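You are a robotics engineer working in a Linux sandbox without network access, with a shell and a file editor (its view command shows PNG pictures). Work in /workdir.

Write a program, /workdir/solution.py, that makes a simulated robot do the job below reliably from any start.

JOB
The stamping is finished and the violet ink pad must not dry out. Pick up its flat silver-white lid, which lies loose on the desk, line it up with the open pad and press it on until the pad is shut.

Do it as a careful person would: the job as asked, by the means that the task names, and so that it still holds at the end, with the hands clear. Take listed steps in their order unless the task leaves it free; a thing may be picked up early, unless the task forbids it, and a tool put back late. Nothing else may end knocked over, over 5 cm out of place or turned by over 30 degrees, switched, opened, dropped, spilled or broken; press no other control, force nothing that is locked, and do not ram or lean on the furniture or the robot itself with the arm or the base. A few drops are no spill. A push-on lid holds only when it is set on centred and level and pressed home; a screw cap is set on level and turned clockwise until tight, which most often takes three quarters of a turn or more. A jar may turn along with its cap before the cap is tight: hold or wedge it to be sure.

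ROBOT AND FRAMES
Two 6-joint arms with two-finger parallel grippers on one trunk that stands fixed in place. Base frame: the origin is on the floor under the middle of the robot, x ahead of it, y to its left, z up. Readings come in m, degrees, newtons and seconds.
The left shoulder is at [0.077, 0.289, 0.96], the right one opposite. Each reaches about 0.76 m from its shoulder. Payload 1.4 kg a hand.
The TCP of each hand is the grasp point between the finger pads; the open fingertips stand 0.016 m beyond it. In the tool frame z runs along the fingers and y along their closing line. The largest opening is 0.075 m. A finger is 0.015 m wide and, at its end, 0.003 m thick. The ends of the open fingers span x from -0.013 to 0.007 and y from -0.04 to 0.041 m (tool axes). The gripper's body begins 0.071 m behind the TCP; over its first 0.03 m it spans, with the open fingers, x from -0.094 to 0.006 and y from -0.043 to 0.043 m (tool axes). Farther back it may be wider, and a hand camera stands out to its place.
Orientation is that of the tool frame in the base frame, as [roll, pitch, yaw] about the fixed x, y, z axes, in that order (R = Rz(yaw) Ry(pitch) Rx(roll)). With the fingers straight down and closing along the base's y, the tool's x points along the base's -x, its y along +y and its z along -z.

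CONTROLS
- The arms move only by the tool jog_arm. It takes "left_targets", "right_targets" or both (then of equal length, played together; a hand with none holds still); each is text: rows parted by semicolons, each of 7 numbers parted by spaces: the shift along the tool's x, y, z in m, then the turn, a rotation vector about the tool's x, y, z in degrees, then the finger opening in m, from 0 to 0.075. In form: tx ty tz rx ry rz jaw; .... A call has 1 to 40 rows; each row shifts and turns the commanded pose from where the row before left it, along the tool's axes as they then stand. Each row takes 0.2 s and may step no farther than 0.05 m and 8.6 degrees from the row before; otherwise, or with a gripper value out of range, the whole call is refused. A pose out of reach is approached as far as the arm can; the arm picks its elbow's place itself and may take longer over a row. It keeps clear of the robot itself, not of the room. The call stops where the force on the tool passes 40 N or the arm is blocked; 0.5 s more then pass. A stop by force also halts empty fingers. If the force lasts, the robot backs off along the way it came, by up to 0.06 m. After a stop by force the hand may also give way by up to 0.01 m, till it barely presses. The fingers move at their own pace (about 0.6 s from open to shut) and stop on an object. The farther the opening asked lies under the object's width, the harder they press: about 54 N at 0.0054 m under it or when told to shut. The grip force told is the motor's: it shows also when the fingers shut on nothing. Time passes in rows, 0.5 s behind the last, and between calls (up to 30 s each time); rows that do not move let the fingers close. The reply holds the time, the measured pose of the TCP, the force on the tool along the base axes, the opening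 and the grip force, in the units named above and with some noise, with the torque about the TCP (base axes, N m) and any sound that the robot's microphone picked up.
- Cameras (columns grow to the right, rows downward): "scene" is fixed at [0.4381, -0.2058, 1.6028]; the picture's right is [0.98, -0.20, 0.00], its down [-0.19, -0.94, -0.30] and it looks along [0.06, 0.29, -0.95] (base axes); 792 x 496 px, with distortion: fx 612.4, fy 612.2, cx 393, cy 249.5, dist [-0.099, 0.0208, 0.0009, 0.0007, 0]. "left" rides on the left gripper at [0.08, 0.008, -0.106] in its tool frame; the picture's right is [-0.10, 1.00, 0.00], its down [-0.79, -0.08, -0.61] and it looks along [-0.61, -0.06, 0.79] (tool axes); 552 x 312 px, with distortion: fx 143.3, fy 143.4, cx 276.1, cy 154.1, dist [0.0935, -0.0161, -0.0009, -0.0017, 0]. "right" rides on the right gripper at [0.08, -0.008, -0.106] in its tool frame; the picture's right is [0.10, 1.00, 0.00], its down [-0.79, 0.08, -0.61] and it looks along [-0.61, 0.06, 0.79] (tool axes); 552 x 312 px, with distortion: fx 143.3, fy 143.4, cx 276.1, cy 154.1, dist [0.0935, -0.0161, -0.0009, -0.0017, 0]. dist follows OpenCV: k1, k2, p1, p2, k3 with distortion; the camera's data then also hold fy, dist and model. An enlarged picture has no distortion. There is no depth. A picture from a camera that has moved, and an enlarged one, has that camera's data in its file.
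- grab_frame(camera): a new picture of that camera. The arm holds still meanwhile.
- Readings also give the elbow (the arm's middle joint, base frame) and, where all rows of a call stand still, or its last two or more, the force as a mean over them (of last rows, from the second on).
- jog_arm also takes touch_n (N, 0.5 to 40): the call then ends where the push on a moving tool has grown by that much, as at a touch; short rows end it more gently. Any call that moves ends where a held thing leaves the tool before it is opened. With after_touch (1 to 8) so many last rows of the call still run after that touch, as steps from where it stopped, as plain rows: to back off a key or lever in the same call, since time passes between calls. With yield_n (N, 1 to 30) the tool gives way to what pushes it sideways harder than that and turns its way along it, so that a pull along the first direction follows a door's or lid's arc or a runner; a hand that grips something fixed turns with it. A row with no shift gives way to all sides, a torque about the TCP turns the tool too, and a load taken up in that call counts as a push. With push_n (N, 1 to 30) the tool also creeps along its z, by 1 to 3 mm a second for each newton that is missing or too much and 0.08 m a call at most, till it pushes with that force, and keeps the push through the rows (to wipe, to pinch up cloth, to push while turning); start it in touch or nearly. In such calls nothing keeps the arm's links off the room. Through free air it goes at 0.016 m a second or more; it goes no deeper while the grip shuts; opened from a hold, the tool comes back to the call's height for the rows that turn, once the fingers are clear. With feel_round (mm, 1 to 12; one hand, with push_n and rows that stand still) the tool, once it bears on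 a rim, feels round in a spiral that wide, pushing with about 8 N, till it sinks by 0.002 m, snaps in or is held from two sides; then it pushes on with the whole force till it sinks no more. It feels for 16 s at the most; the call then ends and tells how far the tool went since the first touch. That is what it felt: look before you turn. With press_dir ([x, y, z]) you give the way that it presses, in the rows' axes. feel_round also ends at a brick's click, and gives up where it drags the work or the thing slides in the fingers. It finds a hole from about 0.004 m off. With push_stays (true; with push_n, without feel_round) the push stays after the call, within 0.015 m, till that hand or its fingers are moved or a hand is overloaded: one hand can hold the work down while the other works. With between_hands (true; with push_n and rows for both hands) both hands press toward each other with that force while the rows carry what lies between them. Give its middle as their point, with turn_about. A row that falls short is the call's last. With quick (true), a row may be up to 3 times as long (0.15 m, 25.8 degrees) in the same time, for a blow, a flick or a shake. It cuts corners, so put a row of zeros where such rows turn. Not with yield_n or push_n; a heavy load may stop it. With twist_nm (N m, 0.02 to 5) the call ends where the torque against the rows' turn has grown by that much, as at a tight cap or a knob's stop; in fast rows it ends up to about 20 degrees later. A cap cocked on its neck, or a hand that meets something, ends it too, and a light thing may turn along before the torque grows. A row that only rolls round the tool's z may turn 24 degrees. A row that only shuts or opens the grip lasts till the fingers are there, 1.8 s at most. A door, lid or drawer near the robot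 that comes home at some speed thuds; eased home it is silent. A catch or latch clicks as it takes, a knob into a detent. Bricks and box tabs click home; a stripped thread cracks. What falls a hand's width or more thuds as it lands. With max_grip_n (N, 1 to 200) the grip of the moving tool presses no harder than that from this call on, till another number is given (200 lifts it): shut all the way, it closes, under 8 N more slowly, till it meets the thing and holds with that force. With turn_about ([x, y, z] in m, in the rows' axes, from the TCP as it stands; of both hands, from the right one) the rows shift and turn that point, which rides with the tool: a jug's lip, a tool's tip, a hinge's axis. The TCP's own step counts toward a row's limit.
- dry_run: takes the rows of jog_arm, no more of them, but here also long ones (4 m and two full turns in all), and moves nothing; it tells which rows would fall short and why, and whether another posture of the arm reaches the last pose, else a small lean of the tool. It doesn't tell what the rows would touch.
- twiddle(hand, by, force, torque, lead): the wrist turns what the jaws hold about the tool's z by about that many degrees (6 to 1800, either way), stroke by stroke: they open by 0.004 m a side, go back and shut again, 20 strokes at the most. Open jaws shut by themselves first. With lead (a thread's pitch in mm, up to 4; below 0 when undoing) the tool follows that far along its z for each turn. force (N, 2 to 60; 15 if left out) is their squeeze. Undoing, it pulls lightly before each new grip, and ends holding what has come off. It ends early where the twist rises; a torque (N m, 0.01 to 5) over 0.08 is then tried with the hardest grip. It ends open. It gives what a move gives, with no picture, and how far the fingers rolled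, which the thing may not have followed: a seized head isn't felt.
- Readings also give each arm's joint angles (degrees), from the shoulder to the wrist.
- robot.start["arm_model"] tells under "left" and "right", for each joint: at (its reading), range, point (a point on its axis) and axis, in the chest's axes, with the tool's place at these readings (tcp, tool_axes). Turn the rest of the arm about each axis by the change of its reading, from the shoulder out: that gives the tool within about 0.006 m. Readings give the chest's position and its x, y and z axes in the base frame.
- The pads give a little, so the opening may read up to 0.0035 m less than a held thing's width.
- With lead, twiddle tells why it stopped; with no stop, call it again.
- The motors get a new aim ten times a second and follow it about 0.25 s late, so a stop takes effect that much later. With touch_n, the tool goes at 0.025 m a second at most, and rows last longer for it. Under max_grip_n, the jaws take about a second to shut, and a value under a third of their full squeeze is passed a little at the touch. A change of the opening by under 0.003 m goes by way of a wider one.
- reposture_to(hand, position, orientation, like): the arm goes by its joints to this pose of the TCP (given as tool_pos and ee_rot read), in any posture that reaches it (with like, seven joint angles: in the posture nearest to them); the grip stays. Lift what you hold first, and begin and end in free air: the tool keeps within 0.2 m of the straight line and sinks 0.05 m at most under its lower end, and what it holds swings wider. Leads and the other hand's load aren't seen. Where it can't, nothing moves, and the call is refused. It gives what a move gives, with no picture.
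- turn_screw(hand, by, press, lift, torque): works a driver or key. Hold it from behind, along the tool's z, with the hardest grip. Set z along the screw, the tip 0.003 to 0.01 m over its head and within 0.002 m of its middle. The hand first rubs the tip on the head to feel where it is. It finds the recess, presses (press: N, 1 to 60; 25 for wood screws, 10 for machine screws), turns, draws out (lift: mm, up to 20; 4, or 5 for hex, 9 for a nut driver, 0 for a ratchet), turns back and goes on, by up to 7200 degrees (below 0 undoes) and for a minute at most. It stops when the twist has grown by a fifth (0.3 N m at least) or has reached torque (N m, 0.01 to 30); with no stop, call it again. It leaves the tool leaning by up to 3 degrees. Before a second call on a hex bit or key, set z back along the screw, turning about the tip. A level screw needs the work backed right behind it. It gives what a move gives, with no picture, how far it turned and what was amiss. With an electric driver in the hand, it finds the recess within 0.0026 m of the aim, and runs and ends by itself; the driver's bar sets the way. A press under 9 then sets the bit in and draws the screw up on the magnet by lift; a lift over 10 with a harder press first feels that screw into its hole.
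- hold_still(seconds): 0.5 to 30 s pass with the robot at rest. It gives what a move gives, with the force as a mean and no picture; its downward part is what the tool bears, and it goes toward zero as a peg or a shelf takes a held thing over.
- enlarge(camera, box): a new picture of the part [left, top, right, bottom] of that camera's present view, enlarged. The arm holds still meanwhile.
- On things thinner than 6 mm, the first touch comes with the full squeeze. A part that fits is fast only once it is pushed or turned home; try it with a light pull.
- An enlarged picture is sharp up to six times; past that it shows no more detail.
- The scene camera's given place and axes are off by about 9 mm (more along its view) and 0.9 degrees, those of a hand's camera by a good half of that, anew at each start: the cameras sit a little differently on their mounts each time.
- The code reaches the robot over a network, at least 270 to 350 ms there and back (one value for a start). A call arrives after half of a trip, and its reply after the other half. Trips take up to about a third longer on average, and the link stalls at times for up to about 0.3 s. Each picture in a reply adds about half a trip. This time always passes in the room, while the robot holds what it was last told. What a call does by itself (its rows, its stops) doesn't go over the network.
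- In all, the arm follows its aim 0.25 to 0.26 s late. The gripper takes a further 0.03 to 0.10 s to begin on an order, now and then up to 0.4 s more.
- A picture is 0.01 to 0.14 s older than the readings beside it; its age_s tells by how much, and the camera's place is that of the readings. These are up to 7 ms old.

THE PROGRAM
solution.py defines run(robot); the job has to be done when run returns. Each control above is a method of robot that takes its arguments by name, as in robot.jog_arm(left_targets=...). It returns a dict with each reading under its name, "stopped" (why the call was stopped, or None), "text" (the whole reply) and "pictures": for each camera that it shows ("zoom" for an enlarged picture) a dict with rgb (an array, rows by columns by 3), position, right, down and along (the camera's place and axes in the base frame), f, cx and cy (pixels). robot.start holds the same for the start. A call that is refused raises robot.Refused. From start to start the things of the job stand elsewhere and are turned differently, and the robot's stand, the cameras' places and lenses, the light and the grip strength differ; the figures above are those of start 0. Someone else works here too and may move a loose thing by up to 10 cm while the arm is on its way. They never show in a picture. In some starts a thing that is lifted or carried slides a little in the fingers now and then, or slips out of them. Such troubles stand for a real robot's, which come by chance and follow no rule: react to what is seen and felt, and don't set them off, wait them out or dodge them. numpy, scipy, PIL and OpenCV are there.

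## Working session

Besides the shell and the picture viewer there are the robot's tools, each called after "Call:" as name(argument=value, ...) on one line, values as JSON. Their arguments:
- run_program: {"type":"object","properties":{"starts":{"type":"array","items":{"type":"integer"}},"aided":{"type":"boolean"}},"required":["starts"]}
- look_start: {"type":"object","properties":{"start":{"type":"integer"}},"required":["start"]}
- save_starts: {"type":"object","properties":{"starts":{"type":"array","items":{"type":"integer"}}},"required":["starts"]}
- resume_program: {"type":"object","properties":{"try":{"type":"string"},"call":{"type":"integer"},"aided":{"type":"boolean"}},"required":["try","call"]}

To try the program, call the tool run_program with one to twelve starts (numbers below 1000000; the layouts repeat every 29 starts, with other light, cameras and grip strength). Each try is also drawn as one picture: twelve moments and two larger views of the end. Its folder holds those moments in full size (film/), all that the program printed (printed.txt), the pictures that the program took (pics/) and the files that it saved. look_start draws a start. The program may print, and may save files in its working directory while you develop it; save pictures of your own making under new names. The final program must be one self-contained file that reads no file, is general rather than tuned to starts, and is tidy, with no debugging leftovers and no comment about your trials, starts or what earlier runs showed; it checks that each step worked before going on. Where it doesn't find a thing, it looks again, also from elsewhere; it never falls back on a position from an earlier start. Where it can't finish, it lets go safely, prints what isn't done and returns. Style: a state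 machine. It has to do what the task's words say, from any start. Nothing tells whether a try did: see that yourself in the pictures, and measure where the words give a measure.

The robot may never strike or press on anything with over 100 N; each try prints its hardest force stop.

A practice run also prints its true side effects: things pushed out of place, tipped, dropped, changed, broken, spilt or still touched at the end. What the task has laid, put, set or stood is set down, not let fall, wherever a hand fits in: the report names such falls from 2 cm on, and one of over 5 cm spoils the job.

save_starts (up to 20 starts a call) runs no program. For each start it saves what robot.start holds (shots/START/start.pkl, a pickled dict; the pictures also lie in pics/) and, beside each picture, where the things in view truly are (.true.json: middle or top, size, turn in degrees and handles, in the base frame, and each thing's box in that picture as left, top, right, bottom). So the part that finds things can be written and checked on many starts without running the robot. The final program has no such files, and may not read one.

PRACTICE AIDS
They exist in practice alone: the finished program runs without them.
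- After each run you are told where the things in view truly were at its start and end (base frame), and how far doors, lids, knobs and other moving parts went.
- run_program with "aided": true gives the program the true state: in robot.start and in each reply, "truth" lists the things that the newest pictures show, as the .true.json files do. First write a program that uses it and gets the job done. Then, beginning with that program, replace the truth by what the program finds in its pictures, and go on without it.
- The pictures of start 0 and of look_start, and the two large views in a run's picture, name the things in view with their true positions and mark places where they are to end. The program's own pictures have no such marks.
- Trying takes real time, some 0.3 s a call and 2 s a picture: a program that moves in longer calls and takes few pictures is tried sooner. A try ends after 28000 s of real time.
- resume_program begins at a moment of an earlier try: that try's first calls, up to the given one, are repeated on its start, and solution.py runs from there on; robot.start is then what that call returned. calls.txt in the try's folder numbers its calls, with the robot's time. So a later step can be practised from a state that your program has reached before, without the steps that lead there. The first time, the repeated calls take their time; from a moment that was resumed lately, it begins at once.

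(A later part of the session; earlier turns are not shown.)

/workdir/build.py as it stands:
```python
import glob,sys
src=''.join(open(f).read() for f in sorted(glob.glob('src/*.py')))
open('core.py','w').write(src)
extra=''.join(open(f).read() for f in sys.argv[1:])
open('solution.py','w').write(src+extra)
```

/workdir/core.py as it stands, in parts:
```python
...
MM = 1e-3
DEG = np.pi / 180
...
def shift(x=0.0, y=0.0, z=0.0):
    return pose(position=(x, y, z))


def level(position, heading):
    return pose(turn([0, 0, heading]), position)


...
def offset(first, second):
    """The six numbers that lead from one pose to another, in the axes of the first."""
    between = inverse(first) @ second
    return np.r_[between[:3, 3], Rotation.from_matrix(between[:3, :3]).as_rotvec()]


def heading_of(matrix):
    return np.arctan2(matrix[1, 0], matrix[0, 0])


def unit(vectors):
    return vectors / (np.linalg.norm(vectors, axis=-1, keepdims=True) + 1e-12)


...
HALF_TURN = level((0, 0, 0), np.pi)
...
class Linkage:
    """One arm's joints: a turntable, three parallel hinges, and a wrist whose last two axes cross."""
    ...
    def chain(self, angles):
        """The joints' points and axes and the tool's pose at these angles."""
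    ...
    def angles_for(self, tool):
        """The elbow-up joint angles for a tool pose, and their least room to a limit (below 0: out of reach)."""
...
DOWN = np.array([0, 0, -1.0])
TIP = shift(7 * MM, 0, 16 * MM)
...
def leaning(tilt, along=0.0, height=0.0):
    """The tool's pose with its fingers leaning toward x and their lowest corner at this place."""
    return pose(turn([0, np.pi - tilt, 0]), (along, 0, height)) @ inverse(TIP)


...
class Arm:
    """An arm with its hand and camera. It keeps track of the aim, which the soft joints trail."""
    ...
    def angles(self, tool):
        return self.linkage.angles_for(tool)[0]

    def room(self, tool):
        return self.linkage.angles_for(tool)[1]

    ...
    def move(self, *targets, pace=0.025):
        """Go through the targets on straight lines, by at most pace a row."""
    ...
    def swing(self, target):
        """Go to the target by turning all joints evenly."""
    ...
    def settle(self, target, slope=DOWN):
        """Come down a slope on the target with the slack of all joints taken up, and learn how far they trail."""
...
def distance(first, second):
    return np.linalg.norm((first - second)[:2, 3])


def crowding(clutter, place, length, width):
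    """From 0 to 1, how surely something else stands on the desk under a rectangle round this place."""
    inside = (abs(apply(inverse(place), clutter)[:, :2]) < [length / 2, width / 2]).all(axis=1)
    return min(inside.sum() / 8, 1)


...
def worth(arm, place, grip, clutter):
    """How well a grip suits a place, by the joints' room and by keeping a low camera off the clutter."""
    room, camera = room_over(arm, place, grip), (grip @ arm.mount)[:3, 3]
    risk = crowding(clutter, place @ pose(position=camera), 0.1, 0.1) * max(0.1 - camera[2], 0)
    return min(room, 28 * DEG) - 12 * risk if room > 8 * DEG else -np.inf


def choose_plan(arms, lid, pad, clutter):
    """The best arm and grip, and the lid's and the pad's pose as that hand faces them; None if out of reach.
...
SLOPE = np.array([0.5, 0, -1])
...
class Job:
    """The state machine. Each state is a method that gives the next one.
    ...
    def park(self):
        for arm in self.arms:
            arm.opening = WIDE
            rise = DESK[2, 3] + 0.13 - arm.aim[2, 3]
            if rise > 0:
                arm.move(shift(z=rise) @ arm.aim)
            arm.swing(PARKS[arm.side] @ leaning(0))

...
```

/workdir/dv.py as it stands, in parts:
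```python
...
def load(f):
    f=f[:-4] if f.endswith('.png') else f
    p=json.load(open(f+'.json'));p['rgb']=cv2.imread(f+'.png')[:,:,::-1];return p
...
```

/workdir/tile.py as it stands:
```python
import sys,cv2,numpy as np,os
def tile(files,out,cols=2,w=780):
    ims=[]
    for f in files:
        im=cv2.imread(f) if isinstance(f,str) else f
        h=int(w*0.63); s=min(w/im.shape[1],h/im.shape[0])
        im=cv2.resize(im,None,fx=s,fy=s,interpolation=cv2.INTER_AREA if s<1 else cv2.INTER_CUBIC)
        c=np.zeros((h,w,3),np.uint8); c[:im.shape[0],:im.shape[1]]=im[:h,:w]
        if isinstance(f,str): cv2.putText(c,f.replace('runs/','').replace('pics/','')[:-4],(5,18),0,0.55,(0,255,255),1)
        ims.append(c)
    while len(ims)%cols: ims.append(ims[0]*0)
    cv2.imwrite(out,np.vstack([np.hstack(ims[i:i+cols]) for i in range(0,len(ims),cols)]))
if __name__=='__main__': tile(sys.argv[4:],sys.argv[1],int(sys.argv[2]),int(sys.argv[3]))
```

```bash
cd /workdir && ls runs/018_start17 | head -5; ls runs/018_start17/film; python3 tile.py mine/a.png 2 640 runs/018_start17/d011.jpg runs/018_start17/d014.jpg runs/018_start17/d087.jpg runs/018_start17/d086.jpg; cat > t40.py <<'E'
import pickle,numpy as np
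from core import *
np.set_printoptions(precision=1,suppress=True,linewidth=200)
st=pickle.load(open('shots/17/start.pkl','rb'))
for side in ('left','right'):
    L=Linkage(st,side);print(side,np.degrees(L.limits).T)
    for tilt in (24,30,36,42):
      for z in (0,0.05,0.13):
        T=level((0.597,-0.016,0.77+z),2*DEG)@leaning(tilt*DEG,-0.005,0.0075)
        a,r=L.angles_for(T);p,ax,_=L.chain(a)
        J=np.r_[np.cross(ax,T[:3,3]-p).T,ax.T]
        print(tilt,z,np.degrees(a),'%.0f'%np.degrees(r),np.abs(np.linalg.inv(J.T)[:3]@np.diag([1,1,1,.2,.2,.2])).sum(axis=1))
E
python3 t40.py
```

```text
calls.txt
d001.jpg
d002.jpg
d003.jpg
d004.jpg
00_0s.png
01_22s.png
02_52s.png
03_79s.png
04_112s.png
05_141s.png
06_170s.png
07_217s.png
08_260s.png
09_303s.png
10_381s.png
11_466s.png
left [[-148.  -88.    2.  -88.    2. -118.]
 [ 173.  118.  175.   88.  178.  118.]]
24 0 [ 32.2  82.3  13.8  63.7 103.2  31.8] -30 [3.3e+08 2.2e+08 5.3e+07]
24 0.05 [ 32.2  77.3  13.8  68.7 103.2  31.8] -34 [3.2e+08 2.2e+08 8.8e+07]
24 0.13 [ 32.2  69.6  13.8  76.4 103.2  31.8] -46 [3.1e+08 2.1e+08 1.4e+08]
30 0 [ 33.2  82.7  13.8  58.3 106.8  31.5] -19 [3.2e+08 2.3e+08 5.1e+07]
30 0.05 [ 33.2  77.4  13.8  63.5 106.8  31.5] -23 [3.2e+08 2.3e+08 8.7e+07]
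30 0.13 [ 33.2  69.5  13.8  71.5 106.8  31.5] -34 [3.1e+08 2.2e+08 1.4e+08]
36 0 [ 34.3  75.1  30.8  43.8 110.4  30.8] 5 [34.7 26.8  4.2]
36 0.05 [ 34.3  77.9  13.8  58.  110.4  30.8] -13 [3.1e+08 2.3e+08 8.4e+07]
36 0.13 [ 34.3  69.6  13.8  66.3 110.4  30.8] -23 [3.0e+08 2.3e+08 1.4e+08]
42 0 [ 35.5  66.3  51.   27.2 114.   29.7] 25 [16.6 13.9  3.2]
42 0.05 [ 35.5  63.2  45.5  35.7 114.   29.7] 20 [19.  15.8  4.1]
42 0.13 [ 35.5  70.   13.8  60.7 114.   29.7] -13 [3.0e+08 2.3e+08 1.4e+08]
right [[-148.  -88.    2.  -88.    2. -118.]
 [ 173.  118.  175.   88.  178.  118.]]
24 0 [ 29.3  82.1  13.8  62.5 100.7  25.2] -21 [5.2e+08 3.1e+08 8.3e+07]
24 0.05 [ 29.3  76.9  13.8  67.7 100.7  25.2] -25 [5.1e+08 3.0e+08 1.4e+08]
24 0.13 [ 29.3  69.   13.8  75.6 100.7  25.2] -37 [4.9e+08 2.9e+08 2.2e+08]
30 0 [ 30.2  75.4  28.4  49.3 103.6  24.9] 3 [42.3 27.5  4.8]
30 0.05 [ 30.2  77.   13.8  62.2 103.6  24.9] -14 [5.0e+08 3.1e+08 1.4e+08]
30 0.13 [ 30.2  68.8  13.8  70.4 103.6  24.9] -25 [4.8e+08 3.0e+08 2.2e+08]
36 0 [ 31.1  64.8  51.6  31.2 106.6  24.3] 26 [17.2 12.4  3.3]
36 0.05 [ 31.1  62.1  45.4  40.1 106.6  24.3] 20 [20.  14.3  4.3]
36 0.13 [ 31.1  68.9  13.8  64.9 106.6  24.3] -14 [4.8e+08 3.1e+08 2.2e+08]
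42 0 [ 32.1  59.4  65.   17.7 109.6  23.3] 39 [13.2 10.1  3.1]
42 0.05 [ 32.1  55.3  61.   25.8 109.6  23.3] 35 [14.  10.8  3.7]
42 0.13 [ 32.1  53.3  46.4  42.3 109.6  23.3] 21 [18.7 14.   6.3]
```

View /workdir/mine/a.png

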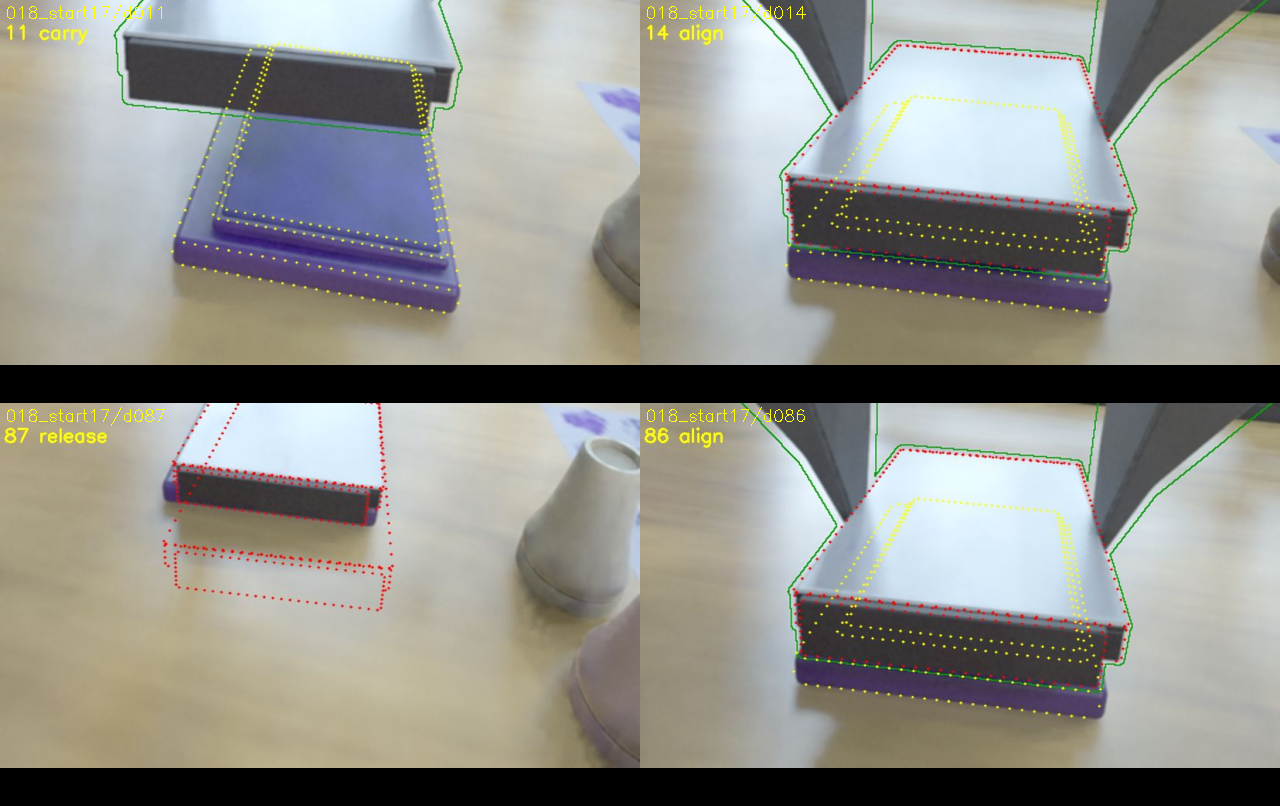

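```bash
cd /workdir && python3 - <<'E'
import cv2,glob,numpy as np
fs=sorted(glob.glob('runs/018_start17/film/*.png'))
ims=[]
for f in fs:
    im=cv2.imread(f);h,w=im.shape[:2]
    c=im[int(h*.25):int(h*.8),int(w*.4):int(w*.85)]
    c=(255*(c/255.)**0.6).astype(np.uint8);c=cv2.resize(c,(400,306),interpolation=cv2.INTER_CUBIC)
    cv2.putText(c,f.split('/')[-1],(4,20),0,.6,(0,255,255),2);ims.append(c)
cv2.imwrite('mine/a.png',np.vstack([np.hstack(ims[i:i+4]) for i in (0,4,8)]))
E
grep -v "^TRIAL" runs/018_start17/log.txt | cut -c1-150 | awk '/^CARRY t=2[0-9][0-9]/,/^GRASP/' | head -30;  grep -n "^[A-Z_]* t=" runs/018_start17/log.txt | tr '\n' ' ' | cut -c1-900
```

```text
CARRY t=232
   49 lid [592.2 -17.4 802.8 3.1 -0.1 4.1] s0.78 n217 tip [-6.5 0.1 6.3 28.4] 
   50 lid [528.2 56.4 815.7 3.4 -0.2 3.9] s0.80 n218 tip [-6.5 0.2 6.3 28.5] 
   51 pad [600.2 -5.3 773.1 4.3 -2.3 3.2] s0.95 n53 WALL [-66.7 68.4 41.9 -0.8 2.1 0.5] T[-68.3 72.2 43.0 2.0] 
PUT_BACK t=240
SURVEY t=253
   52 lid [473.7 62.1 740.7 0.3 1.1 1.7] s0.85 n265 tip [-296.6 -332.2 235.8 1.2] vio(602 -25 766 y4 t0) lid(480 63 766 y1 t0)
   53 pad [594.9 -27.3 743.0 0.1 0.7 4.1] s0.92 n98  vio(602 -25 766 y4 t0) lid(480 63 766 y1 t0)
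PLAN t=260
   PLAN right tilt 36 along -5 head 4
APPROACH t=276
   CAL True [2.4 -1.2 0.7 -0.1 -0.0 -0.8]
   54 lid [476.6 83.7 773.5 3.9 -1.7 0.3] s0.79 n242 tip [-5.7 -15.5 68.0 34.4] vio(602 -25 766 y4 t0) lid(480 63 766 y1 t0)
GRASP t=278
1:SURVEY t=0 4:PLAN t=5 6:APPROACH t=21 9:GRASP t=22 16:CARRY t=47 19:ALIGN t=57 26:SEAT t=69 29:CARRY t=80 32:ALIGN t=87 43:SEAT t=107 46:CARRY t=118 49:ALIGN t=125 56:SEAT t=137 59:CARRY t=147 65:ALIGN t=163 74:SEAT t=179 77:CARRY t=190 82:ALIGN t=206 91:SEAT t=221 94:CARRY t=232 98:PUT_BACK t=240 99:SURVEY t=253 102:PLAN t=260 104:APPROACH t=276 107:GRASP t=278 114:CARRY t=303 117:ALIGN t=312 124:SEAT t=324 127:CARRY t=334 130:ALIGN t=343 139:SEAT t=359 142:CARRY t=366 146:ALIGN t=381 155:SEAT t=397 158:CARRY t=407 161:ALIGN t=416 168:SEAT t=427 171:RELEASE t=436 174:SURVEY t=439 177:RECOVER t=443 180:RECOVER t=445 183:RECOVER t=446 186:RECOVER t=448 189:RECOVER t=450 192:RECOVER t=451 195:RECOVER t=452 198:RECOVER t=454 201:RECOVER t=456 204:RECOVER t=458 207:RECOVER t=460 210:RECOVER t=462 213:WITHDRAW t=463 
```

View /workdir/mine/a.png

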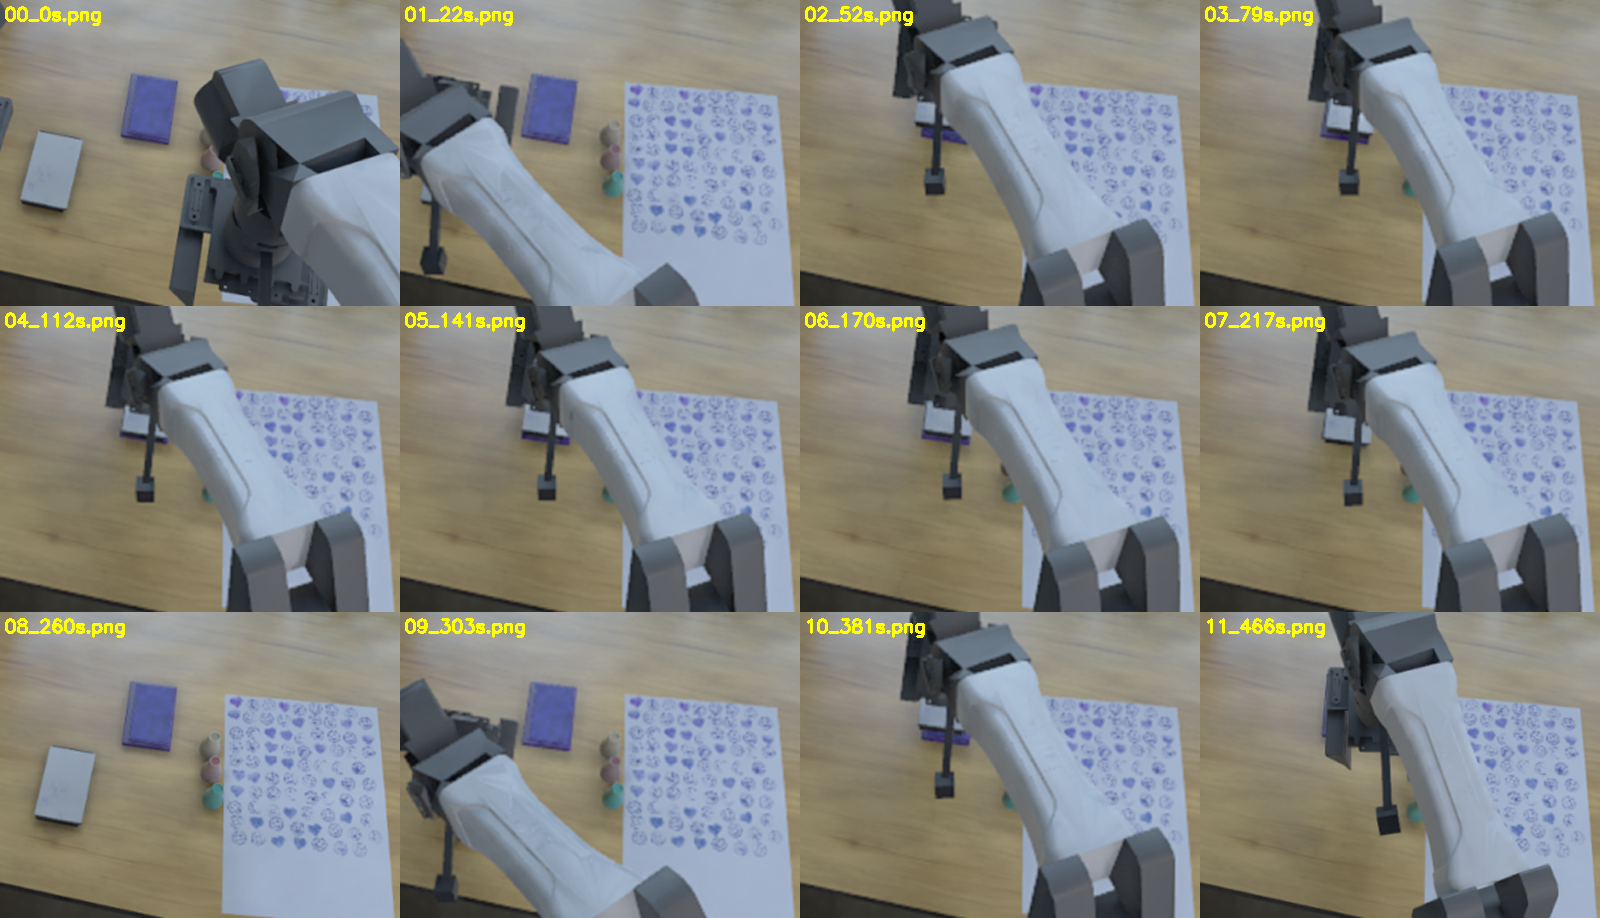

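```bash
cd /workdir && ls shots/3 shots/3/pics | head -20; cat t30.py | head -40
```

```text
shots/3:
pics
start.pkl

shots/3/pics:
000_left.json
000_left.png
000_left.true.json
000_right.json
000_right.png
000_right.true.json
000_scene.json
000_scene.png
000_scene.true.json
from ev import *
st=pickle.load(open('shots/21/start.pkl','rb'))
L=Linkage(st,'right');print(np.degrees(L.limits).T)
for tilt in (36,40,43.5,47):
    for z in (0.772,0.80):
        T=level((0.546,-0.028,z),12.8*DEG)@leaning(tilt*DEG,-0.030,0.0036)
        a,r=L.angles_for(T);print(tilt,z,np.degrees(a),np.degrees(r).round(1))
```

```bash
cd /workdir && cat > lay.py <<'E'
import pickle,json,numpy as np
from core import *
np.set_printoptions(precision=1,suppress=True,linewidth=200)
class R:
    def __init__(s,st): s.start=st
def load(n):
    st=pickle.load(open(f'shots/{n}/start.pkl','rb'));T={}
    for c in ('scene','left','right'):
        j=json.load(open(f'shots/{n}/pics/000_{c}.true.json'))
        for t in (j if isinstance(j,list) else j['things']): T[t['name']]=t
    def P(t): return level((*t['centre'][:2],0.76),np.radians(t['yaw']+90))
    lid=P(T['lid of the violet ink pad']) if 'lid of the violet ink pad' in T else None
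    pad=P(T['violet ink pad']) if 'violet ink pad' in T else None
    cl=[]
    if lid is not None:
        for dx,dy in ((.023,-.203),(.058,-.195),(.091,-.189)):
            for a in np.arange(0,6.28,.3): cl.append([lid[0,3]+dx+.014*np.cos(a),lid[1,3]+dy+.014*np.sin(a),.78])
    return st,[Arm(R(st),s) for s in ('left','right')],lid,pad,np.array(cl)
E
cat > t41.py <<'E'
from lay import *
import core
for n in range(29):
    st,arms,lid,pad,cl=load(n)
    if pad is None or lid is None: print(n,'?');continue
    out=[]
    for m in (0,0.012):
        def room_over(arm,place,grip):
            o=unit((place[:3,3]-arm.linkage.points[0])*[1,1,0])*m
            return min(arm.room(place@grip),arm.room(shift(*o+[0,0,0.05+m])@place@grip))
        core.room_over=room_over
        p=choose_plan(arms,lid,pad,cl)
        if p is None: out.append('none');continue
        g=p.grip@TIP
        out.append('%5s t%2.0f a%3.0f h%4.0f room %2.0f %2.0f'%(p.arm.side,180-np.degrees(abs(offset(np.eye(4),g)[4])),g[0,3]*1e3,np.degrees(heading_of(p.pad)),np.degrees(room_over(p.arm,p.lid,p.grip)),np.degrees(room_over(p.arm,p.pad,p.grip))))
    print(n,(lid[:2,3]*1e3).round(),(pad[:2,3]*1e3).round(),' | '.join(out))
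E
python3 t41.py
```

```text
0 [530.  30.] [657. -58.] none | none
1 [480.  80.] [412. -52.]  left t30 a -5 h -30 room 64 64 |  left t30 a -5 h -30 room 60 59
2 [480.  80.] [493. -14.]  left t30 a -5 h  -3 room 64 45 |  left t30 a -5 h  -3 room 60 38
3 [480.  80.] [377.  -3.]  left t30 a -5 h   0 room 64 60 |  left t30 a -5 h   0 room 60 57
4 [480.  30.] [540. -70.] right t24 a -5 h  68 room 32 31 | right t27 a -5 h  68 room 29 28
5 [530.  30.] [607. -78.] right t33 a -5 h   4 room 29 28 | right t36 a -5 h   4 room 27 27
6 [530.  80.] [570. -17.]  left t36 a -5 h -15 room 64 31 |  left t39 a -5 h -15 room 63 30
7 [480.  80.] [418. -48.]  left t30 a -5 h -62 room 64 63 |  left t30 a -5 h -62 room 60 58
8 [480.  80.] [413. -49.]  left t30 a -5 h -30 room 64 65 |  left t30 a -5 h -30 room 60 59
9 [530. 130.] [491.   8.]  left t30 a -5 h -41 room 63 57 |  left t30 a -5 h -41 room 57 51
10 [480.  80.] [535. -32.] right t33 a -5 h   5 room 29 49 | right t39 a -5 h   5 room 32 53
11 [480.  80.] [504. -20.]  left t30 a -5 h -13 room 64 43 |  left t30 a -5 h -13 room 60 35
12 [480.  80.] [541. -10.]  left t30 a -5 h -17 room 64 32 |  left t33 a -5 h -17 room 65 31
13 [530. 130.] [473.  -7.]  left t30 a -5 h -77 room 63 50 |  left t30 a -5 h -77 room 57 44
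14 [480.  80.] [539. -27.] right t33 a-30 h  40 room 38 59 | right t33 a-30 h  40 room 29 54
15 [480.  80.] [436. -56.]  left t30 a -5 h-103 room 64 37 |  left t30 a -5 h-103 room 60 29
16 [530. 130.] [493.   0.]  left t30 a -5 h -11 room 63 52 |  left t30 a -5 h -11 room 57 45
17 [480.  80.] [595. -26.] right t39 a -5 h   2 room 40 34 | right t42 a -5 h   2 room 37 32
18 [530.  80.] [437. -53.]  left t30 a -5 h -22 room 54 56 |  left t30 a -5 h -22 room 48 50
19 [530.  80.] [442. -58.]  left t30 a -5 h -37 room 54 56 |  left t30 a -5 h -37 room 48 50
20 [530.  80.] [488. -58.]  left t30 a -5 h  -7 room 54 34 |  left t33 a -5 h  -7 room 53 32
21 [530.  80.] [554. -16.]  left t42 a -5 h  14 room 68 29 |  left t42 a-30 h  14 room 67 28
22 [580.  80.] [572. -29.]  left t42 a-18 h  10 room 61 25 |  left t42 a-30 h  10 room 59 20
23 [530.  30.] [431. -70.]  left t30 a -5 h -83 room 43 48 |  left t30 a -5 h -83 room 35 41
24 [580.  30.] [506. -87.]  left t36 a -5 h -66 room 34 33 |  left t39 a -5 h -66 room 33 32
25 [530.  80.] [539. -27.]  left t30 a -5 h -27 room 54 29 |  left t33 a -5 h -27 room 53 29
26 [530. 130.] [451.  22.]  left t30 a -5 h   9 room 63 55 |  left t30 a -5 h   9 room 57 51
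27 [530.  80.] [428. -42.]  left t30 a -5 h   3 room 54 50 |  left t30 a -5 h   3 room 48 46
28 [480.  80.] [520. -22.]  left t30 a -5 h  -6 room 64 33 |  left t33 a -5 h  -6 room 65 32
```

```bash
cd /workdir && cat > t42.py <<'E'
from lay import *
st,arms,lid,pad,cl=load(0)
print(np.degrees(heading_of(pad)))
for arm in arms:
  for face in (pad,pad@HALF_TURN):
    print(arm.side,np.degrees(heading_of(face)).round())
    for tilt in (30,36,42,45,48,51):
        row=[]
        for along in (-5,-18,-30,-42):
            g=leaning(tilt*DEG,along*MM,0.008)
            row.append('%4.0f/%4.0f'%(np.degrees(arm.room(face@g)),np.degrees(arm.room(shift(z=.05)@face@g))))
        print('  ',tilt,*row,'cam z %.0f'%((g@arm.mount)[2,3]*1e3))
E
python3 t42.py
```

```text
123.00000000000001
left 123.0
   30 -145/-149 -153/-157 -161/-164 -168/-172 cam z 77
   36 -161/-164 -169/-172 -177/-180 -184/-187 cam z 63
   42 -176/-179 -184/-187 -192/-195 -200/-203 cam z 49
   45 -183/-186 -192/-194 -200/-202 -208/-210 cam z 42
   48 -191/-193 -199/-201 -208/-209 -216/-218 cam z 35
   51 -198/-200 -207/-208 -215/-217 -223/-225 cam z 28
left -57.0
   30  -52/ -55  -46/ -49  -41/ -44  -36/ -39 cam z 77
   36  -40/ -43  -34/ -37  -29/ -32  -25/ -28 cam z 63
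   42  -29/ -31  -24/ -26  -19/ -22  -14/ -17 cam z 49
   45  -24/ -26  -19/ -21  -14/ -16    5/  -9 cam z 42
   48  -19/ -21  -14/ -16    5/  -4   16/  12 cam z 35
   51  -14/ -16    5/  -2   16/  13   24/  21 cam z 28
right 123.0
   30  -79/ -83  -82/ -86  -84/ -88  -87/ -90 cam z 77
   36  -84/ -88  -87/ -91  -90/ -93  -92/ -96 cam z 64
   42  -90/ -93  -93/ -96  -96/ -99  -99/-102 cam z 50
   45  -93/ -96  -96/ -99  -99/-102 -102/-105 cam z 43
   48  -96/ -99  -99/-102 -102/-105 -106/-108 cam z 35
   51  -99/-102 -103/-105 -106/-108 -110/-112 cam z 28
right -57.0
   30  -60/ -64  -60/ -64  -60/ -64  -60/ -64 cam z 77
   36  -59/ -63  -59/ -63  -59/ -63  -60/ -63 cam z 64
   42  -59/ -62  -59/ -62  -60/ -63  -60/ -63 cam z 50
   45  -59/ -62  -59/ -62  -60/ -63  -61/ -64 cam z 43
   48  -59/ -61  -59/ -62  -60/ -63  -61/ -64 cam z 35
   51  -59/ -61  -60/ -62  -61/ -63  -62/ -65 cam z 28
```

View /workdir/start0/pics/000_scene.png

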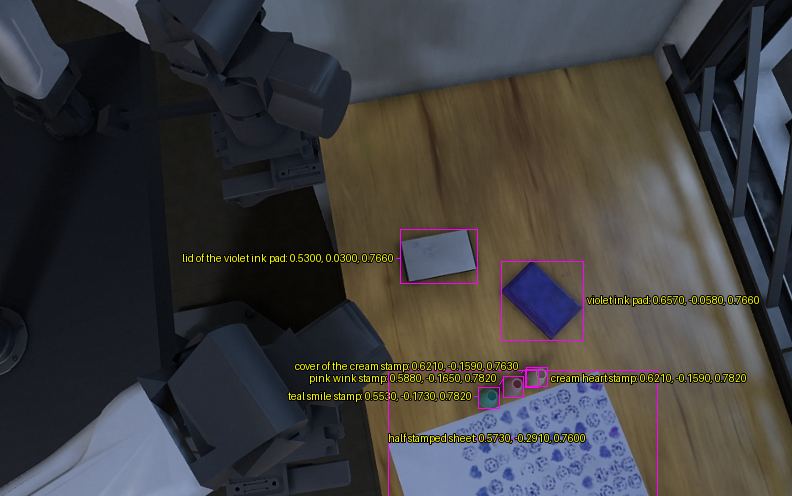

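```bash
cd /workdir && cat > t43.py <<'E'
from lay import *
import core,time
from collections import Counter
m=0.012
def room_over(arm,place,grip):
    o=unit((place[:3,3]-arm.linkage.points[0])*[1,1,0])*m
    return min(arm.room(place@grip),arm.room(shift(*o+[0,0,0.05+m])@place@grip))
core.room_over=room_over
rng=np.random.default_rng(0);C=Counter()
def rate(arms,place,cl,grips): return np.array([max(worth(a,p,g,cl) for p in (place,place@HALF_TURN)) for a in arms for g in grips])
grips=[leaning(t*DEG,a*MM,0.008) for t in range(15,45,3) for a in (-5,-18,-30)]
t0=time.time()
for n in range(29):
    st,arms,lid,pad,cl=load(n)
    rl,rp=rate(arms,lid,cl,grips),rate(arms,pad,cl,grips)
    for which in ('lid','pad'):
        k=0
        while k<8:
            a=rng.uniform(0,6.28);d=rng.uniform(.05,.1);P=shift(d*np.cos(a),d*np.sin(a))@(lid if which=='lid' else pad)
            o=pad if which=='lid' else lid
            if distance(P,o)<.085 or crowding(cl,P,.1,.07)>0 or P[0,3]<lid[0,3]-.1: continue
            k+=1;r=rate(arms,P,cl,grips);ro=rp if which=='lid' else rl
            if np.isfinite(np.minimum(r,ro)).any(): C[which,'direct']+=1
            elif np.isfinite(r).any(): C[which,'apart']+=1
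            else:
                far=max(a.room(p@leaning(48*DEG,-.042,.002)) for a in arms for p in (P,P@HALF_TURN))
                C[which,'fetchable' if far>12*DEG else 'lost']+=1
print(sorted(C.items()),time.time()-t0)
E
python3 t43.py
```

```text
[(('lid', 'apart'), 13), (('lid', 'direct'), 219), (('pad', 'apart'), 4), (('pad', 'direct'), 213), (('pad', 'fetchable'), 10), (('pad', 'lost'), 5)] 13.771763563156128
```

```bash
cd /workdir && cat > probe4.py <<'E'

np.set_printoptions(precision=2,suppress=True,linewidth=200)
def run(robot):
    global SLACK
    job=Job(robot);job.park()
    out=open('log.txt','w')
    old=SLACK.copy()
    cases=[(1,level((0.48,0.09,0.85),0)@leaning(27*DEG,-0.005,0.0075),DOWN),(1,level((0.597,-0.016,0.80),0)@leaning(39*DEG,-0.005,0.0075),SLOPE),
           (0,level((0.53,0.13,0.80),0)@leaning(30*DEG,-0.005,0.0075),DOWN),(0,level((0.45,-0.02,0.80),0)@leaning(30*DEG,-0.005,0.0075),SLOPE)]
    rng=np.random.default_rng(1)
    for k,T,slope in cases:
        T[2,3]=0.84
        arm=job.arms[k]
        for name,sl in (('old',old),('new',np.array([1.2,1.0,1.5,1.0,1.5,1.2])*DEG)):
            SLACK=sl;arm.trail,arm.sense=np.zeros(6),-np.ones(6)
            arm.swing(T@shift(z=-0.02));E=[]
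            print(name,arm.side,np.degrees(arm.angles(T)),'travel',np.degrees(arm.angles(T)-arm.angles(shift(*slope*-0.024)@T)),file=out)
            for i in range(7):
                G=shift(*rng.normal(0,0.001,3))@T
                arm.settle(G,slope);e=(arm.tool@TIP-G@TIP)[:3,3]*1e3;E.append(e)
                print('   ',e,np.degrees(arm.angles(arm.tool)-arm.angles(G)),np.degrees(arm.trail),file=out)
            print(name,arm.side,'rms',np.sqrt(np.mean(np.square(E[3:]),axis=0)))
        job.park()
E
python3 build.py probe4.py
```

```text
(no output)
```

Call:
run_program(starts=[14,17], aided=true)

```text
start 14: the program ran to its end; ended at 214 s after 78 calls; force stops 0; side effects: none; picture: runs/019_start14/film.png
truly, at the start (base frame, m): violet ink pad middle [0.539, -0.027, 0.766], turned -50.0 degrees; teal smile stamp middle [0.503, -0.123, 0.782], turned -90.0 degrees; cover of the teal stamp middle [0.503, -0.123, 0.763], turned -90.0 degrees; pink wink stamp middle [0.538, -0.115, 0.782], turned -50.0 degrees; half stamped sheet middle [0.523, -0.241, 0.76], its own corners [[0.363, -0.155, 0.76], [0.389, -0.364, 0.76], [0.684, -0.327, 0.76], [0.658, -0.119, 0.761]], 100% lying open; cream heart stamp middle [0.571, -0.109, 0.782], turned -100.0 degrees; lid of the violet ink pad middle [0.48, 0.08, 0.766], turned -90.0 degrees
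truly, at the end (base frame, m): violet ink pad middle [0.486, -0.025, 0.766], turned -51.0 degrees; half stamped sheet middle [0.523, -0.241, 0.76], its own corners [[0.363, -0.155, 0.76], [0.389, -0.364, 0.76], [0.684, -0.327, 0.76], [0.658, -0.119, 0.761]], 100% lying open; teal smile stamp middle [0.503, -0.123, 0.782], turned -90.0 degrees; lid of the violet ink pad middle [0.48, 0.08, 0.766], turned -90.0 degrees; cover of the teal stamp middle [0.503, -0.123, 0.763], turned -90.0 degrees; pink wink stamp middle [0.538, -0.115, 0.782], turned -50.0 degrees; cover of the pink stamp middle [0.538, -0.115, 0.763], turned -50.0 degrees
old right rms [0.98 0.76 1.47]
new right rms [1.07 0.86 0.49]
old right rms [ 3.16  1.44 11.02]
new right rms [ 3.31  1.72 11.53]
old left rms [0.75 0.87 0.76]
new left rms [0.93 0.97 1.66]
old left rms [1.   1.19 1.11]
new left rms [0.56 0.73 0.8 ]

start 17: the program crashed; ended at 27 s after 9 calls; force stops 1, the hardest at 40 N; side effects: none; picture: runs/019_start17/film.png
truly, at the start (base frame, m): violet ink pad middle [0.595, -0.026, 0.766], turned -88.0 degrees; lid of the violet ink pad middle [0.48, 0.08, 0.766], turned -90.0 degrees; teal smile stamp middle [0.503, -0.123, 0.782], turned -90.0 degrees; cover of the teal stamp middle [0.503, -0.123, 0.763], turned -90.0 degrees; pink wink stamp middle [0.538, -0.115, 0.782], turned -50.0 degrees; cover of the pink stamp middle [0.538, -0.115, 0.763], turned -50.0 degrees; half stamped sheet middle [0.523, -0.241, 0.76], its own corners [[0.363, -0.155, 0.76], [0.389, -0.364, 0.76], [0.684, -0.327, 0.76], [0.658, -0.119, 0.761]], 100% lying open; cream heart stamp middle [0.571, -0.109, 0.782], turned -100.0 degrees; cover of the cream stamp middle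 [0.571, -0.109, 0.763], turned -100.0 degrees
truly, at the end (base frame, m): violet ink pad middle [0.595, -0.026, 0.766], turned -88.0 degrees; lid of the violet ink pad middle [0.48, 0.08, 0.766], turned -90.0 degrees; teal smile stamp middle [0.503, -0.123, 0.782], turned -90.0 degrees; pink wink stamp middle [0.538, -0.115, 0.782], turned -50.0 degrees; cover of the teal stamp middle [0.503, -0.123, 0.763], turned -90.0 degrees; cover of the pink stamp middle [0.538, -0.115, 0.763], turned -50.0 degrees; cream heart stamp middle [0.571, -0.109, 0.782], turned -100.0 degrees; cover of the cream stamp middle [0.571, -0.109, 0.763], turned -100.0 degrees; half stamped sheet middle [0.523, -0.241, 0.76], its own corners [[0.363, -0.155, 0.76], [0.389, -0.364, 0.76], [0.684, -0.327, 0.76], [0.658, -0.119, 0.761]], 100% lying open
Traceback (most recent call last):
  File "solution.py", line 941, in run
    arm.settle(G,slope);e=(arm.tool@TIP-G@TIP)[:3,3]*1e3;E.append(e)
    ~~~~~~~~~~^^^^^^^^^
  File "solution.py", line 557, in settle
    self.move(*(self.linkage.pose_at(stage + self.trail) for stage in way))
    ~~~~~~~~~^^^^^^^^^^^^^^^^^^^^^^^^^^^^^^^^^^^^^^^^^^^^^^^^^^^^^^^^^^^^^^
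  File "solution.py", line 538, in move
    self.follow(aims[1:])
    ~~~~~~~~~~~^^^^^^^^^^
  File "solution.py", line 529, in follow
    raise Upset(reply["stopped"])
<run_path>.Upset: stopped in row 8 (right hand): the force on the tool passed its limit at 40 N (the readings are from after the stop); the commanded pose is now the measured one
```

```bash
cd /workdir && cat runs/019_start14/log.txt; cat runs/019_start17/log.txt
```

```text
old right [ 45.92  69.54  28.37  62.56 109.02  42.61] travel [  0.    -4.56  14.61 -10.06   0.     0.  ]
    [-1.78  0.74 -0.83] [ 0.25  1.49 -2.87  1.91  0.25  0.22] [-0.15 -0.9   1.72 -1.15 -0.15 -0.13]
    [-1.83 -0.34 -6.95] [ 0.17  0.01  1.48 -0.99  0.22  0.14] [-0.25 -0.9   0.84 -0.55 -0.28 -0.21]
    [-0.7   0.29 -1.87] [ 0.05  0.55 -0.72  0.45 -0.01  0.23] [-0.28 -1.23  1.27 -0.82 -0.27 -0.35]
    [ 0.2  -0.41 -1.65] [-0.01  0.63 -0.91  0.47  0.05 -0.22] [-0.28 -1.61  1.81 -1.1  -0.3  -0.22]
    [-1.43 -0.06 -2.32] [ 0.05 -0.    0.46 -0.17 -0.15  0.05] [-0.3  -1.61  1.53 -1.   -0.22 -0.25]
    [-1.17 -1.29 -0.51] [ 0.03 -1.09  2.27 -1.09  0.09 -0.12] [-0.32 -0.95  0.17 -0.34 -0.27 -0.17]
    [ 0.61 -0.67 -0.51] [-0.07  0.15 -0.18  0.08  0.05 -0.05] [-0.28 -1.04  0.28 -0.39 -0.3  -0.15]
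new right [ 45.92  69.54  28.37  62.56 109.02  42.61] travel [  0.    -4.56  14.61 -10.06   0.     0.  ]
    [-3.68 -0.44 -7.11] [ 0.29  0.85 -0.25  0.44  0.18  0.15] [-0.17 -0.51  0.15 -0.27 -0.11 -0.09]
    [-1.56 -0.09 -4.13] [ 0.18 -0.26  1.44 -0.93  0.25  0.15] [-0.28 -0.35 -0.71  0.29 -0.26 -0.18]
    [ 0.06 -0.3  -2.52] [-0.03  1.36 -2.23  1.3   0.01  0.12] [-0.26 -1.17  0.63 -0.49 -0.26 -0.25]
    [-1.55 -1.01 -0.23] [ 0.01 -0.8   1.6  -0.6  -0.09 -0.01] [-0.27 -0.69 -0.33 -0.13 -0.21 -0.24]
    [ 0.74  0.55 -0.06] [ 0.03  0.3  -0.54  0.1   0.15 -0.02] [-0.29 -0.87 -0.01 -0.19 -0.3  -0.23]
    [-0.69  0.09 -0.67] [ 0.08  0.33 -0.54  0.42  0.07  0.05] [-0.33 -1.07  0.31 -0.44 -0.34 -0.26]
    [ 1.05 -1.27  0.69] [-0.15 -0.39  0.64 -0.38  0.02 -0.17] [-0.25 -0.83 -0.07 -0.22 -0.35 -0.15]
old right [ 31.87  59.17  53.09  33.21 109.39  25.78] travel [-0.69  4.35 -2.68 -1.88 -0.39 -0.6 ]
    [ -5.1   -1.03 -16.1 ] [ 0.28 -0.36  4.37 -3.78  0.45  0.45] [-0.17  0.22 -2.    2.   -0.27 -0.27]
    [-2.35 -0.65 -9.52] [ 0.03  0.09  1.89 -1.69 -0.14 -0.04] [-0.18  0.16 -2.    2.   -0.19 -0.24]
    [ 0.22  0.66 -8.2 ] [ 0.14  0.41  1.22 -1.81  0.34 -0.03] [-0.27 -0.08 -2.    2.   -0.39 -0.23]
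    [-0.91 -1.03 -3.86] [-0.05 -0.96  2.98 -2.63 -0.03  0.07] [-0.24  0.49 -2.    2.   -0.37 -0.27]
    [ -4.3   -1.8  -13.65] [ 0.06 -0.05  3.   -2.38 -0.03  0.08] [-0.27  0.52 -2.    2.   -0.35 -0.31]
    [ -3.93  -1.92 -13.83] [ 0.01  0.17  2.58 -2.09 -0.1   0.06] [-0.28  0.42 -2.    2.   -0.29 -0.35]
    [-2.28 -0.53 -9.63] [ 0.1   0.14  1.84 -1.71  0.07 -0.07] [-0.33  0.34 -2.    2.   -0.33 -0.31]
new right [ 31.87  59.17  53.09  33.21 109.39  25.78] travel [-0.69  4.35 -2.68 -1.88 -0.39 -0.6 ]
    [ -2.66  -0.22 -12.78] [ 0.18 -0.81  4.83 -4.71  0.28  0.22] [-0.11  0.49 -2.    2.   -0.17 -0.13]
    [ -4.78  -1.34 -11.4 ] [ 0.13 -0.06  2.43 -1.63  0.08  0.35] [-0.19  0.52 -2.    2.   -0.22 -0.34]
    [ -2.77  -1.98 -11.24] [-0.07  0.11  2.15 -1.78 -0.21 -0.21] [-0.15  0.45 -2.    2.   -0.09 -0.22]
    [-2.52 -1.58 -9.57] [ 0.09  0.06  1.97 -1.64  0.3   0.04] [-0.2   0.42 -2.    2.   -0.27 -0.24]
    [ -3.78  -1.69 -11.15] [ 0.01 -0.24  2.84 -2.21 -0.15 -0.09] [-0.21  0.56 -2.    2.   -0.18 -0.19]
    [ -4.24  -0.93 -14.32] [ 0.13  0.3   2.42 -2.01  0.02  0.26] [-0.29  0.38 -2.    2.   -0.19 -0.34]
    [ -2.25  -2.37 -10.53] [-0.05  0.1   2.08 -1.78  0.09 -0.06] [-0.26  0.31 -2.    2.   -0.25 -0.3 ]
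old left [ 22.12  38.15  88.04  25.68 100.86  19.39] travel [ 0.    1.88  2.66 -4.54  0.    0.  ]
    [ 2.5  -1.24  8.17] [ 0.22 -0.62 -0.69  0.66  0.61  0.32] [-0.13  0.37  0.41 -0.4  -0.36 -0.19]
    [ 0.33 -1.6   2.04] [ 0.13 -0.27  0.07 -0.15 -0.07 -0.04] [-0.21  0.53  0.37 -0.31 -0.32 -0.17]
    [ 0.32 -0.48  1.1 ] [ 0.05 -0.15  0.05 -0.09  0.09  0.18] [-0.24  0.62  0.34 -0.26 -0.38 -0.28]
    [0.27 0.8  0.95] [-0.06  0.03 -0.32  0.43  0.08 -0.11] [-0.21  0.6   0.54 -0.51 -0.42 -0.22]
    [-0.78 -0.   -0.98] [ 0.05  0.12 -0.04  0.17  0.1   0.18] [-0.24  0.53  0.56 -0.62 -0.48 -0.32]
    [ 0.6  -1.38  0.64] [ 0.09  0.13 -0.38  0.21 -0.1  -0.02] [-0.29  0.45  0.79 -0.74 -0.42 -0.31]
    [-1.11  0.67  0.18] [-0.09 -0.42  0.71 -0.47 -0.2  -0.11] [-0.24  0.7   0.36 -0.46 -0.31 -0.25]
new left [ 22.12  38.15  88.04  25.68 100.86  19.39] travel [ 0.    1.88  2.66 -4.54  0.    0.  ]
    [ 2.43 -1.7   6.75] [ 0.14 -0.68 -0.18 -0.03  0.23  0.21] [-0.08  0.41  0.11  0.02 -0.14 -0.12]
    [-0.25 -0.39  2.1 ] [ 0.1  -0.33  0.11  0.06  0.16  0.14] [-0.14  0.61  0.04 -0.02 -0.23 -0.21]
    [1.35 0.32 0.35] [-0.04  0.08 -0.16 -0.11  0.09 -0.16] [-0.12  0.56  0.13  0.05 -0.29 -0.11]
    [-0.81 -0.64  2.62] [ 0.12 -0.57  0.44 -0.16  0.06  0.05] [-0.19  0.9  -0.13  0.15 -0.33 -0.14]
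    [-1.51  0.86 -1.29] [-0.08  0.22 -0.26  0.64 -0.14  0.04] [-0.14  0.77  0.03 -0.24 -0.24 -0.17]
    [ 0.67 -0.8   1.47] [ 0.07 -0.09 -0.14  0.05  0.1   0.2 ] [-0.18  0.83  0.11 -0.27 -0.3  -0.29]
    [ 0.25 -1.4   0.6 ] [ 0.21  0.07 -0.24  0.13  0.18 -0.08] [-0.31  0.78  0.26 -0.35 -0.41 -0.24]
old left [ 43.43  42.33  80.12  34.82 110.11  39.34] travel [-1.04  3.54 -0.31 -3.58 -0.4  -1.02]
    [-2.65  0.2   2.85] [ 0.36 -0.54  0.27  0.51  0.57  0.57] [-0.22  0.32 -0.16 -0.3  -0.34 -0.34]
    [-1.1   0.38  0.97] [ 0.15 -0.34  0.4  -0.07  0.3   0.21] [-0.31  0.53 -0.4  -0.26 -0.53 -0.47]
    [-0.62 -0.08  0.57] [ 0.01 -0.   -0.19  0.36 -0.12  0.06] [-0.31  0.53 -0.29 -0.48 -0.45 -0.51]
    [0.11 0.51 0.55] [-0.13 -0.41  0.65 -0.6  -0.26 -0.16] [-0.23  0.78 -0.68 -0.12 -0.29 -0.41]
    [ 0.57  1.45 -0.21] [-0.21  0.04 -0.08  0.16 -0.17 -0.23] [-0.1   0.75 -0.63 -0.21 -0.19 -0.28]
    [-0.06 -0.97  1.66] [ 0.12 -0.15 -0.08  0.07  0.14  0.14] [-0.18  0.84 -0.58 -0.26 -0.28 -0.36]
    [ 1.92 -1.54  1.34] [-0.02  0.09 -0.35 -0.19 -0.05 -0.34] [-0.17  0.79 -0.37 -0.15 -0.25 -0.16]
new left [ 43.43  42.33  80.12  34.82 110.11  39.34] travel [-1.04  3.54 -0.31 -3.58 -0.4  -1.02]
    [-1.24 -1.01  5.28] [ 0.31 -0.79  0.24  0.2   0.4   0.24] [-0.19  0.47 -0.15 -0.12 -0.24 -0.14]
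    [-2.05  3.22 -0.56] [-0.12 -0.19  0.29  0.54 -0.05 -0.06] [-0.11  0.59 -0.32 -0.44 -0.21 -0.1 ]
    [-0.06 -0.83 -0.43] [ 0.07  0.13 -0.13  0.02  0.03  0.24] [-0.15  0.51 -0.24 -0.45 -0.22 -0.25]
    [-0.26 -0.58  0.84] [ 0.09 -0.1  -0.    0.05  0.1   0.23] [-0.2   0.56 -0.24 -0.49 -0.28 -0.38]
    [-0.66  0.93 -0.86] [ 0.1   0.1  -0.01  0.21  0.35  0.02] [-0.26  0.5  -0.24 -0.61 -0.49 -0.4 ]
    [ 0.83 -0.26  0.81] [-0.01 -0.06 -0.02 -0.12  0.08  0.  ] [-0.26  0.54 -0.22 -0.54 -0.54 -0.4 ]
    [-0.26 -0.92  0.69] [ 0.03  0.03 -0.23  0.23 -0.13  0.21] [-0.28  0.52 -0.08 -0.68 -0.46 -0.53]
old right [ 45.91  69.5   28.49  62.47 109.03  42.6 ] travel [  0.    -4.61  14.71 -10.11   0.     0.  ]
    [-1.88  0.32 -6.03] [ 0.24  0.55  0.19 -0.22  0.25  0.03] [-0.14 -0.33 -0.12  0.13 -0.15 -0.02]
    [-0.44  1.97  0.86] [ 0.14  0.13 -0.42  0.11 -0.04  0.25] [-0.23 -0.41  0.14  0.06 -0.13 -0.16]
    [0.79 1.02 6.54] [ 0.04 -0.26 -0.87  0.64  0.09  0.14] [-0.25 -0.26  0.66 -0.32 -0.18 -0.25]
    [-2.38 -3.33 -9.86] [ 0.01  0.5   1.04 -0.3   0.24  0.14] [-0.25 -0.56  0.03 -0.14 -0.33 -0.33]
    [-3.8  -3.87 -8.03] [-0.03  0.98 -0.43  1.07 -0.1   0.04] [-0.24 -1.14  0.29 -0.78 -0.27 -0.35]
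```

```bash
cd /workdir && cat > probe4.py <<'E'

np.set_printoptions(precision=1,suppress=True,linewidth=200)
class Spy:
    def __init__(s,r): s.r=r;s.start=r.start;s.Refused=r.Refused
    def __getattr__(s,k):
        def call(**kw):
            s.last=getattr(s.r,k)(**kw);return s.last
        return call
def run(robot):
    robot=Spy(robot);job=Job(robot);job.park()
    arm=job.arms[0]
    def at(r,z=0.82): return level((0.077+r*np.cos(-31*DEG),0.289+r*np.sin(-31*DEG),z),-57*DEG)@leaning(48*DEG,-0.042,0.002)
    def rep(t):
        print(t,'room %.0f'%np.degrees(arm.room(arm.aim)),'err',(arm.tool-arm.aim)[:3,3]*1e3,'F',arm.force,'elbow',robot.last['left_joint angles'][3],'|',robot.last['text'].split('time')[0][:200].replace('\n',' '))
    arm.swing(at(0.60));rep('start')
    for r in (0.64,0.655,0.665,0.672,0.678,0.685,0.70,0.66,0.60):
        try:
            arm.move(at(r),pace=0.008);rep(r)
            arm.move(at(r,0.80),pace=0.008);rep('  dn')
            arm.move(at(r),pace=0.008);rep('  up')
        except Upset as e: rep('%s STOP'%r)
    print(list(robot.last));print(robot.last['text'][:600])
E
python3 build.py probe4.py
```

```text
(no output)
```

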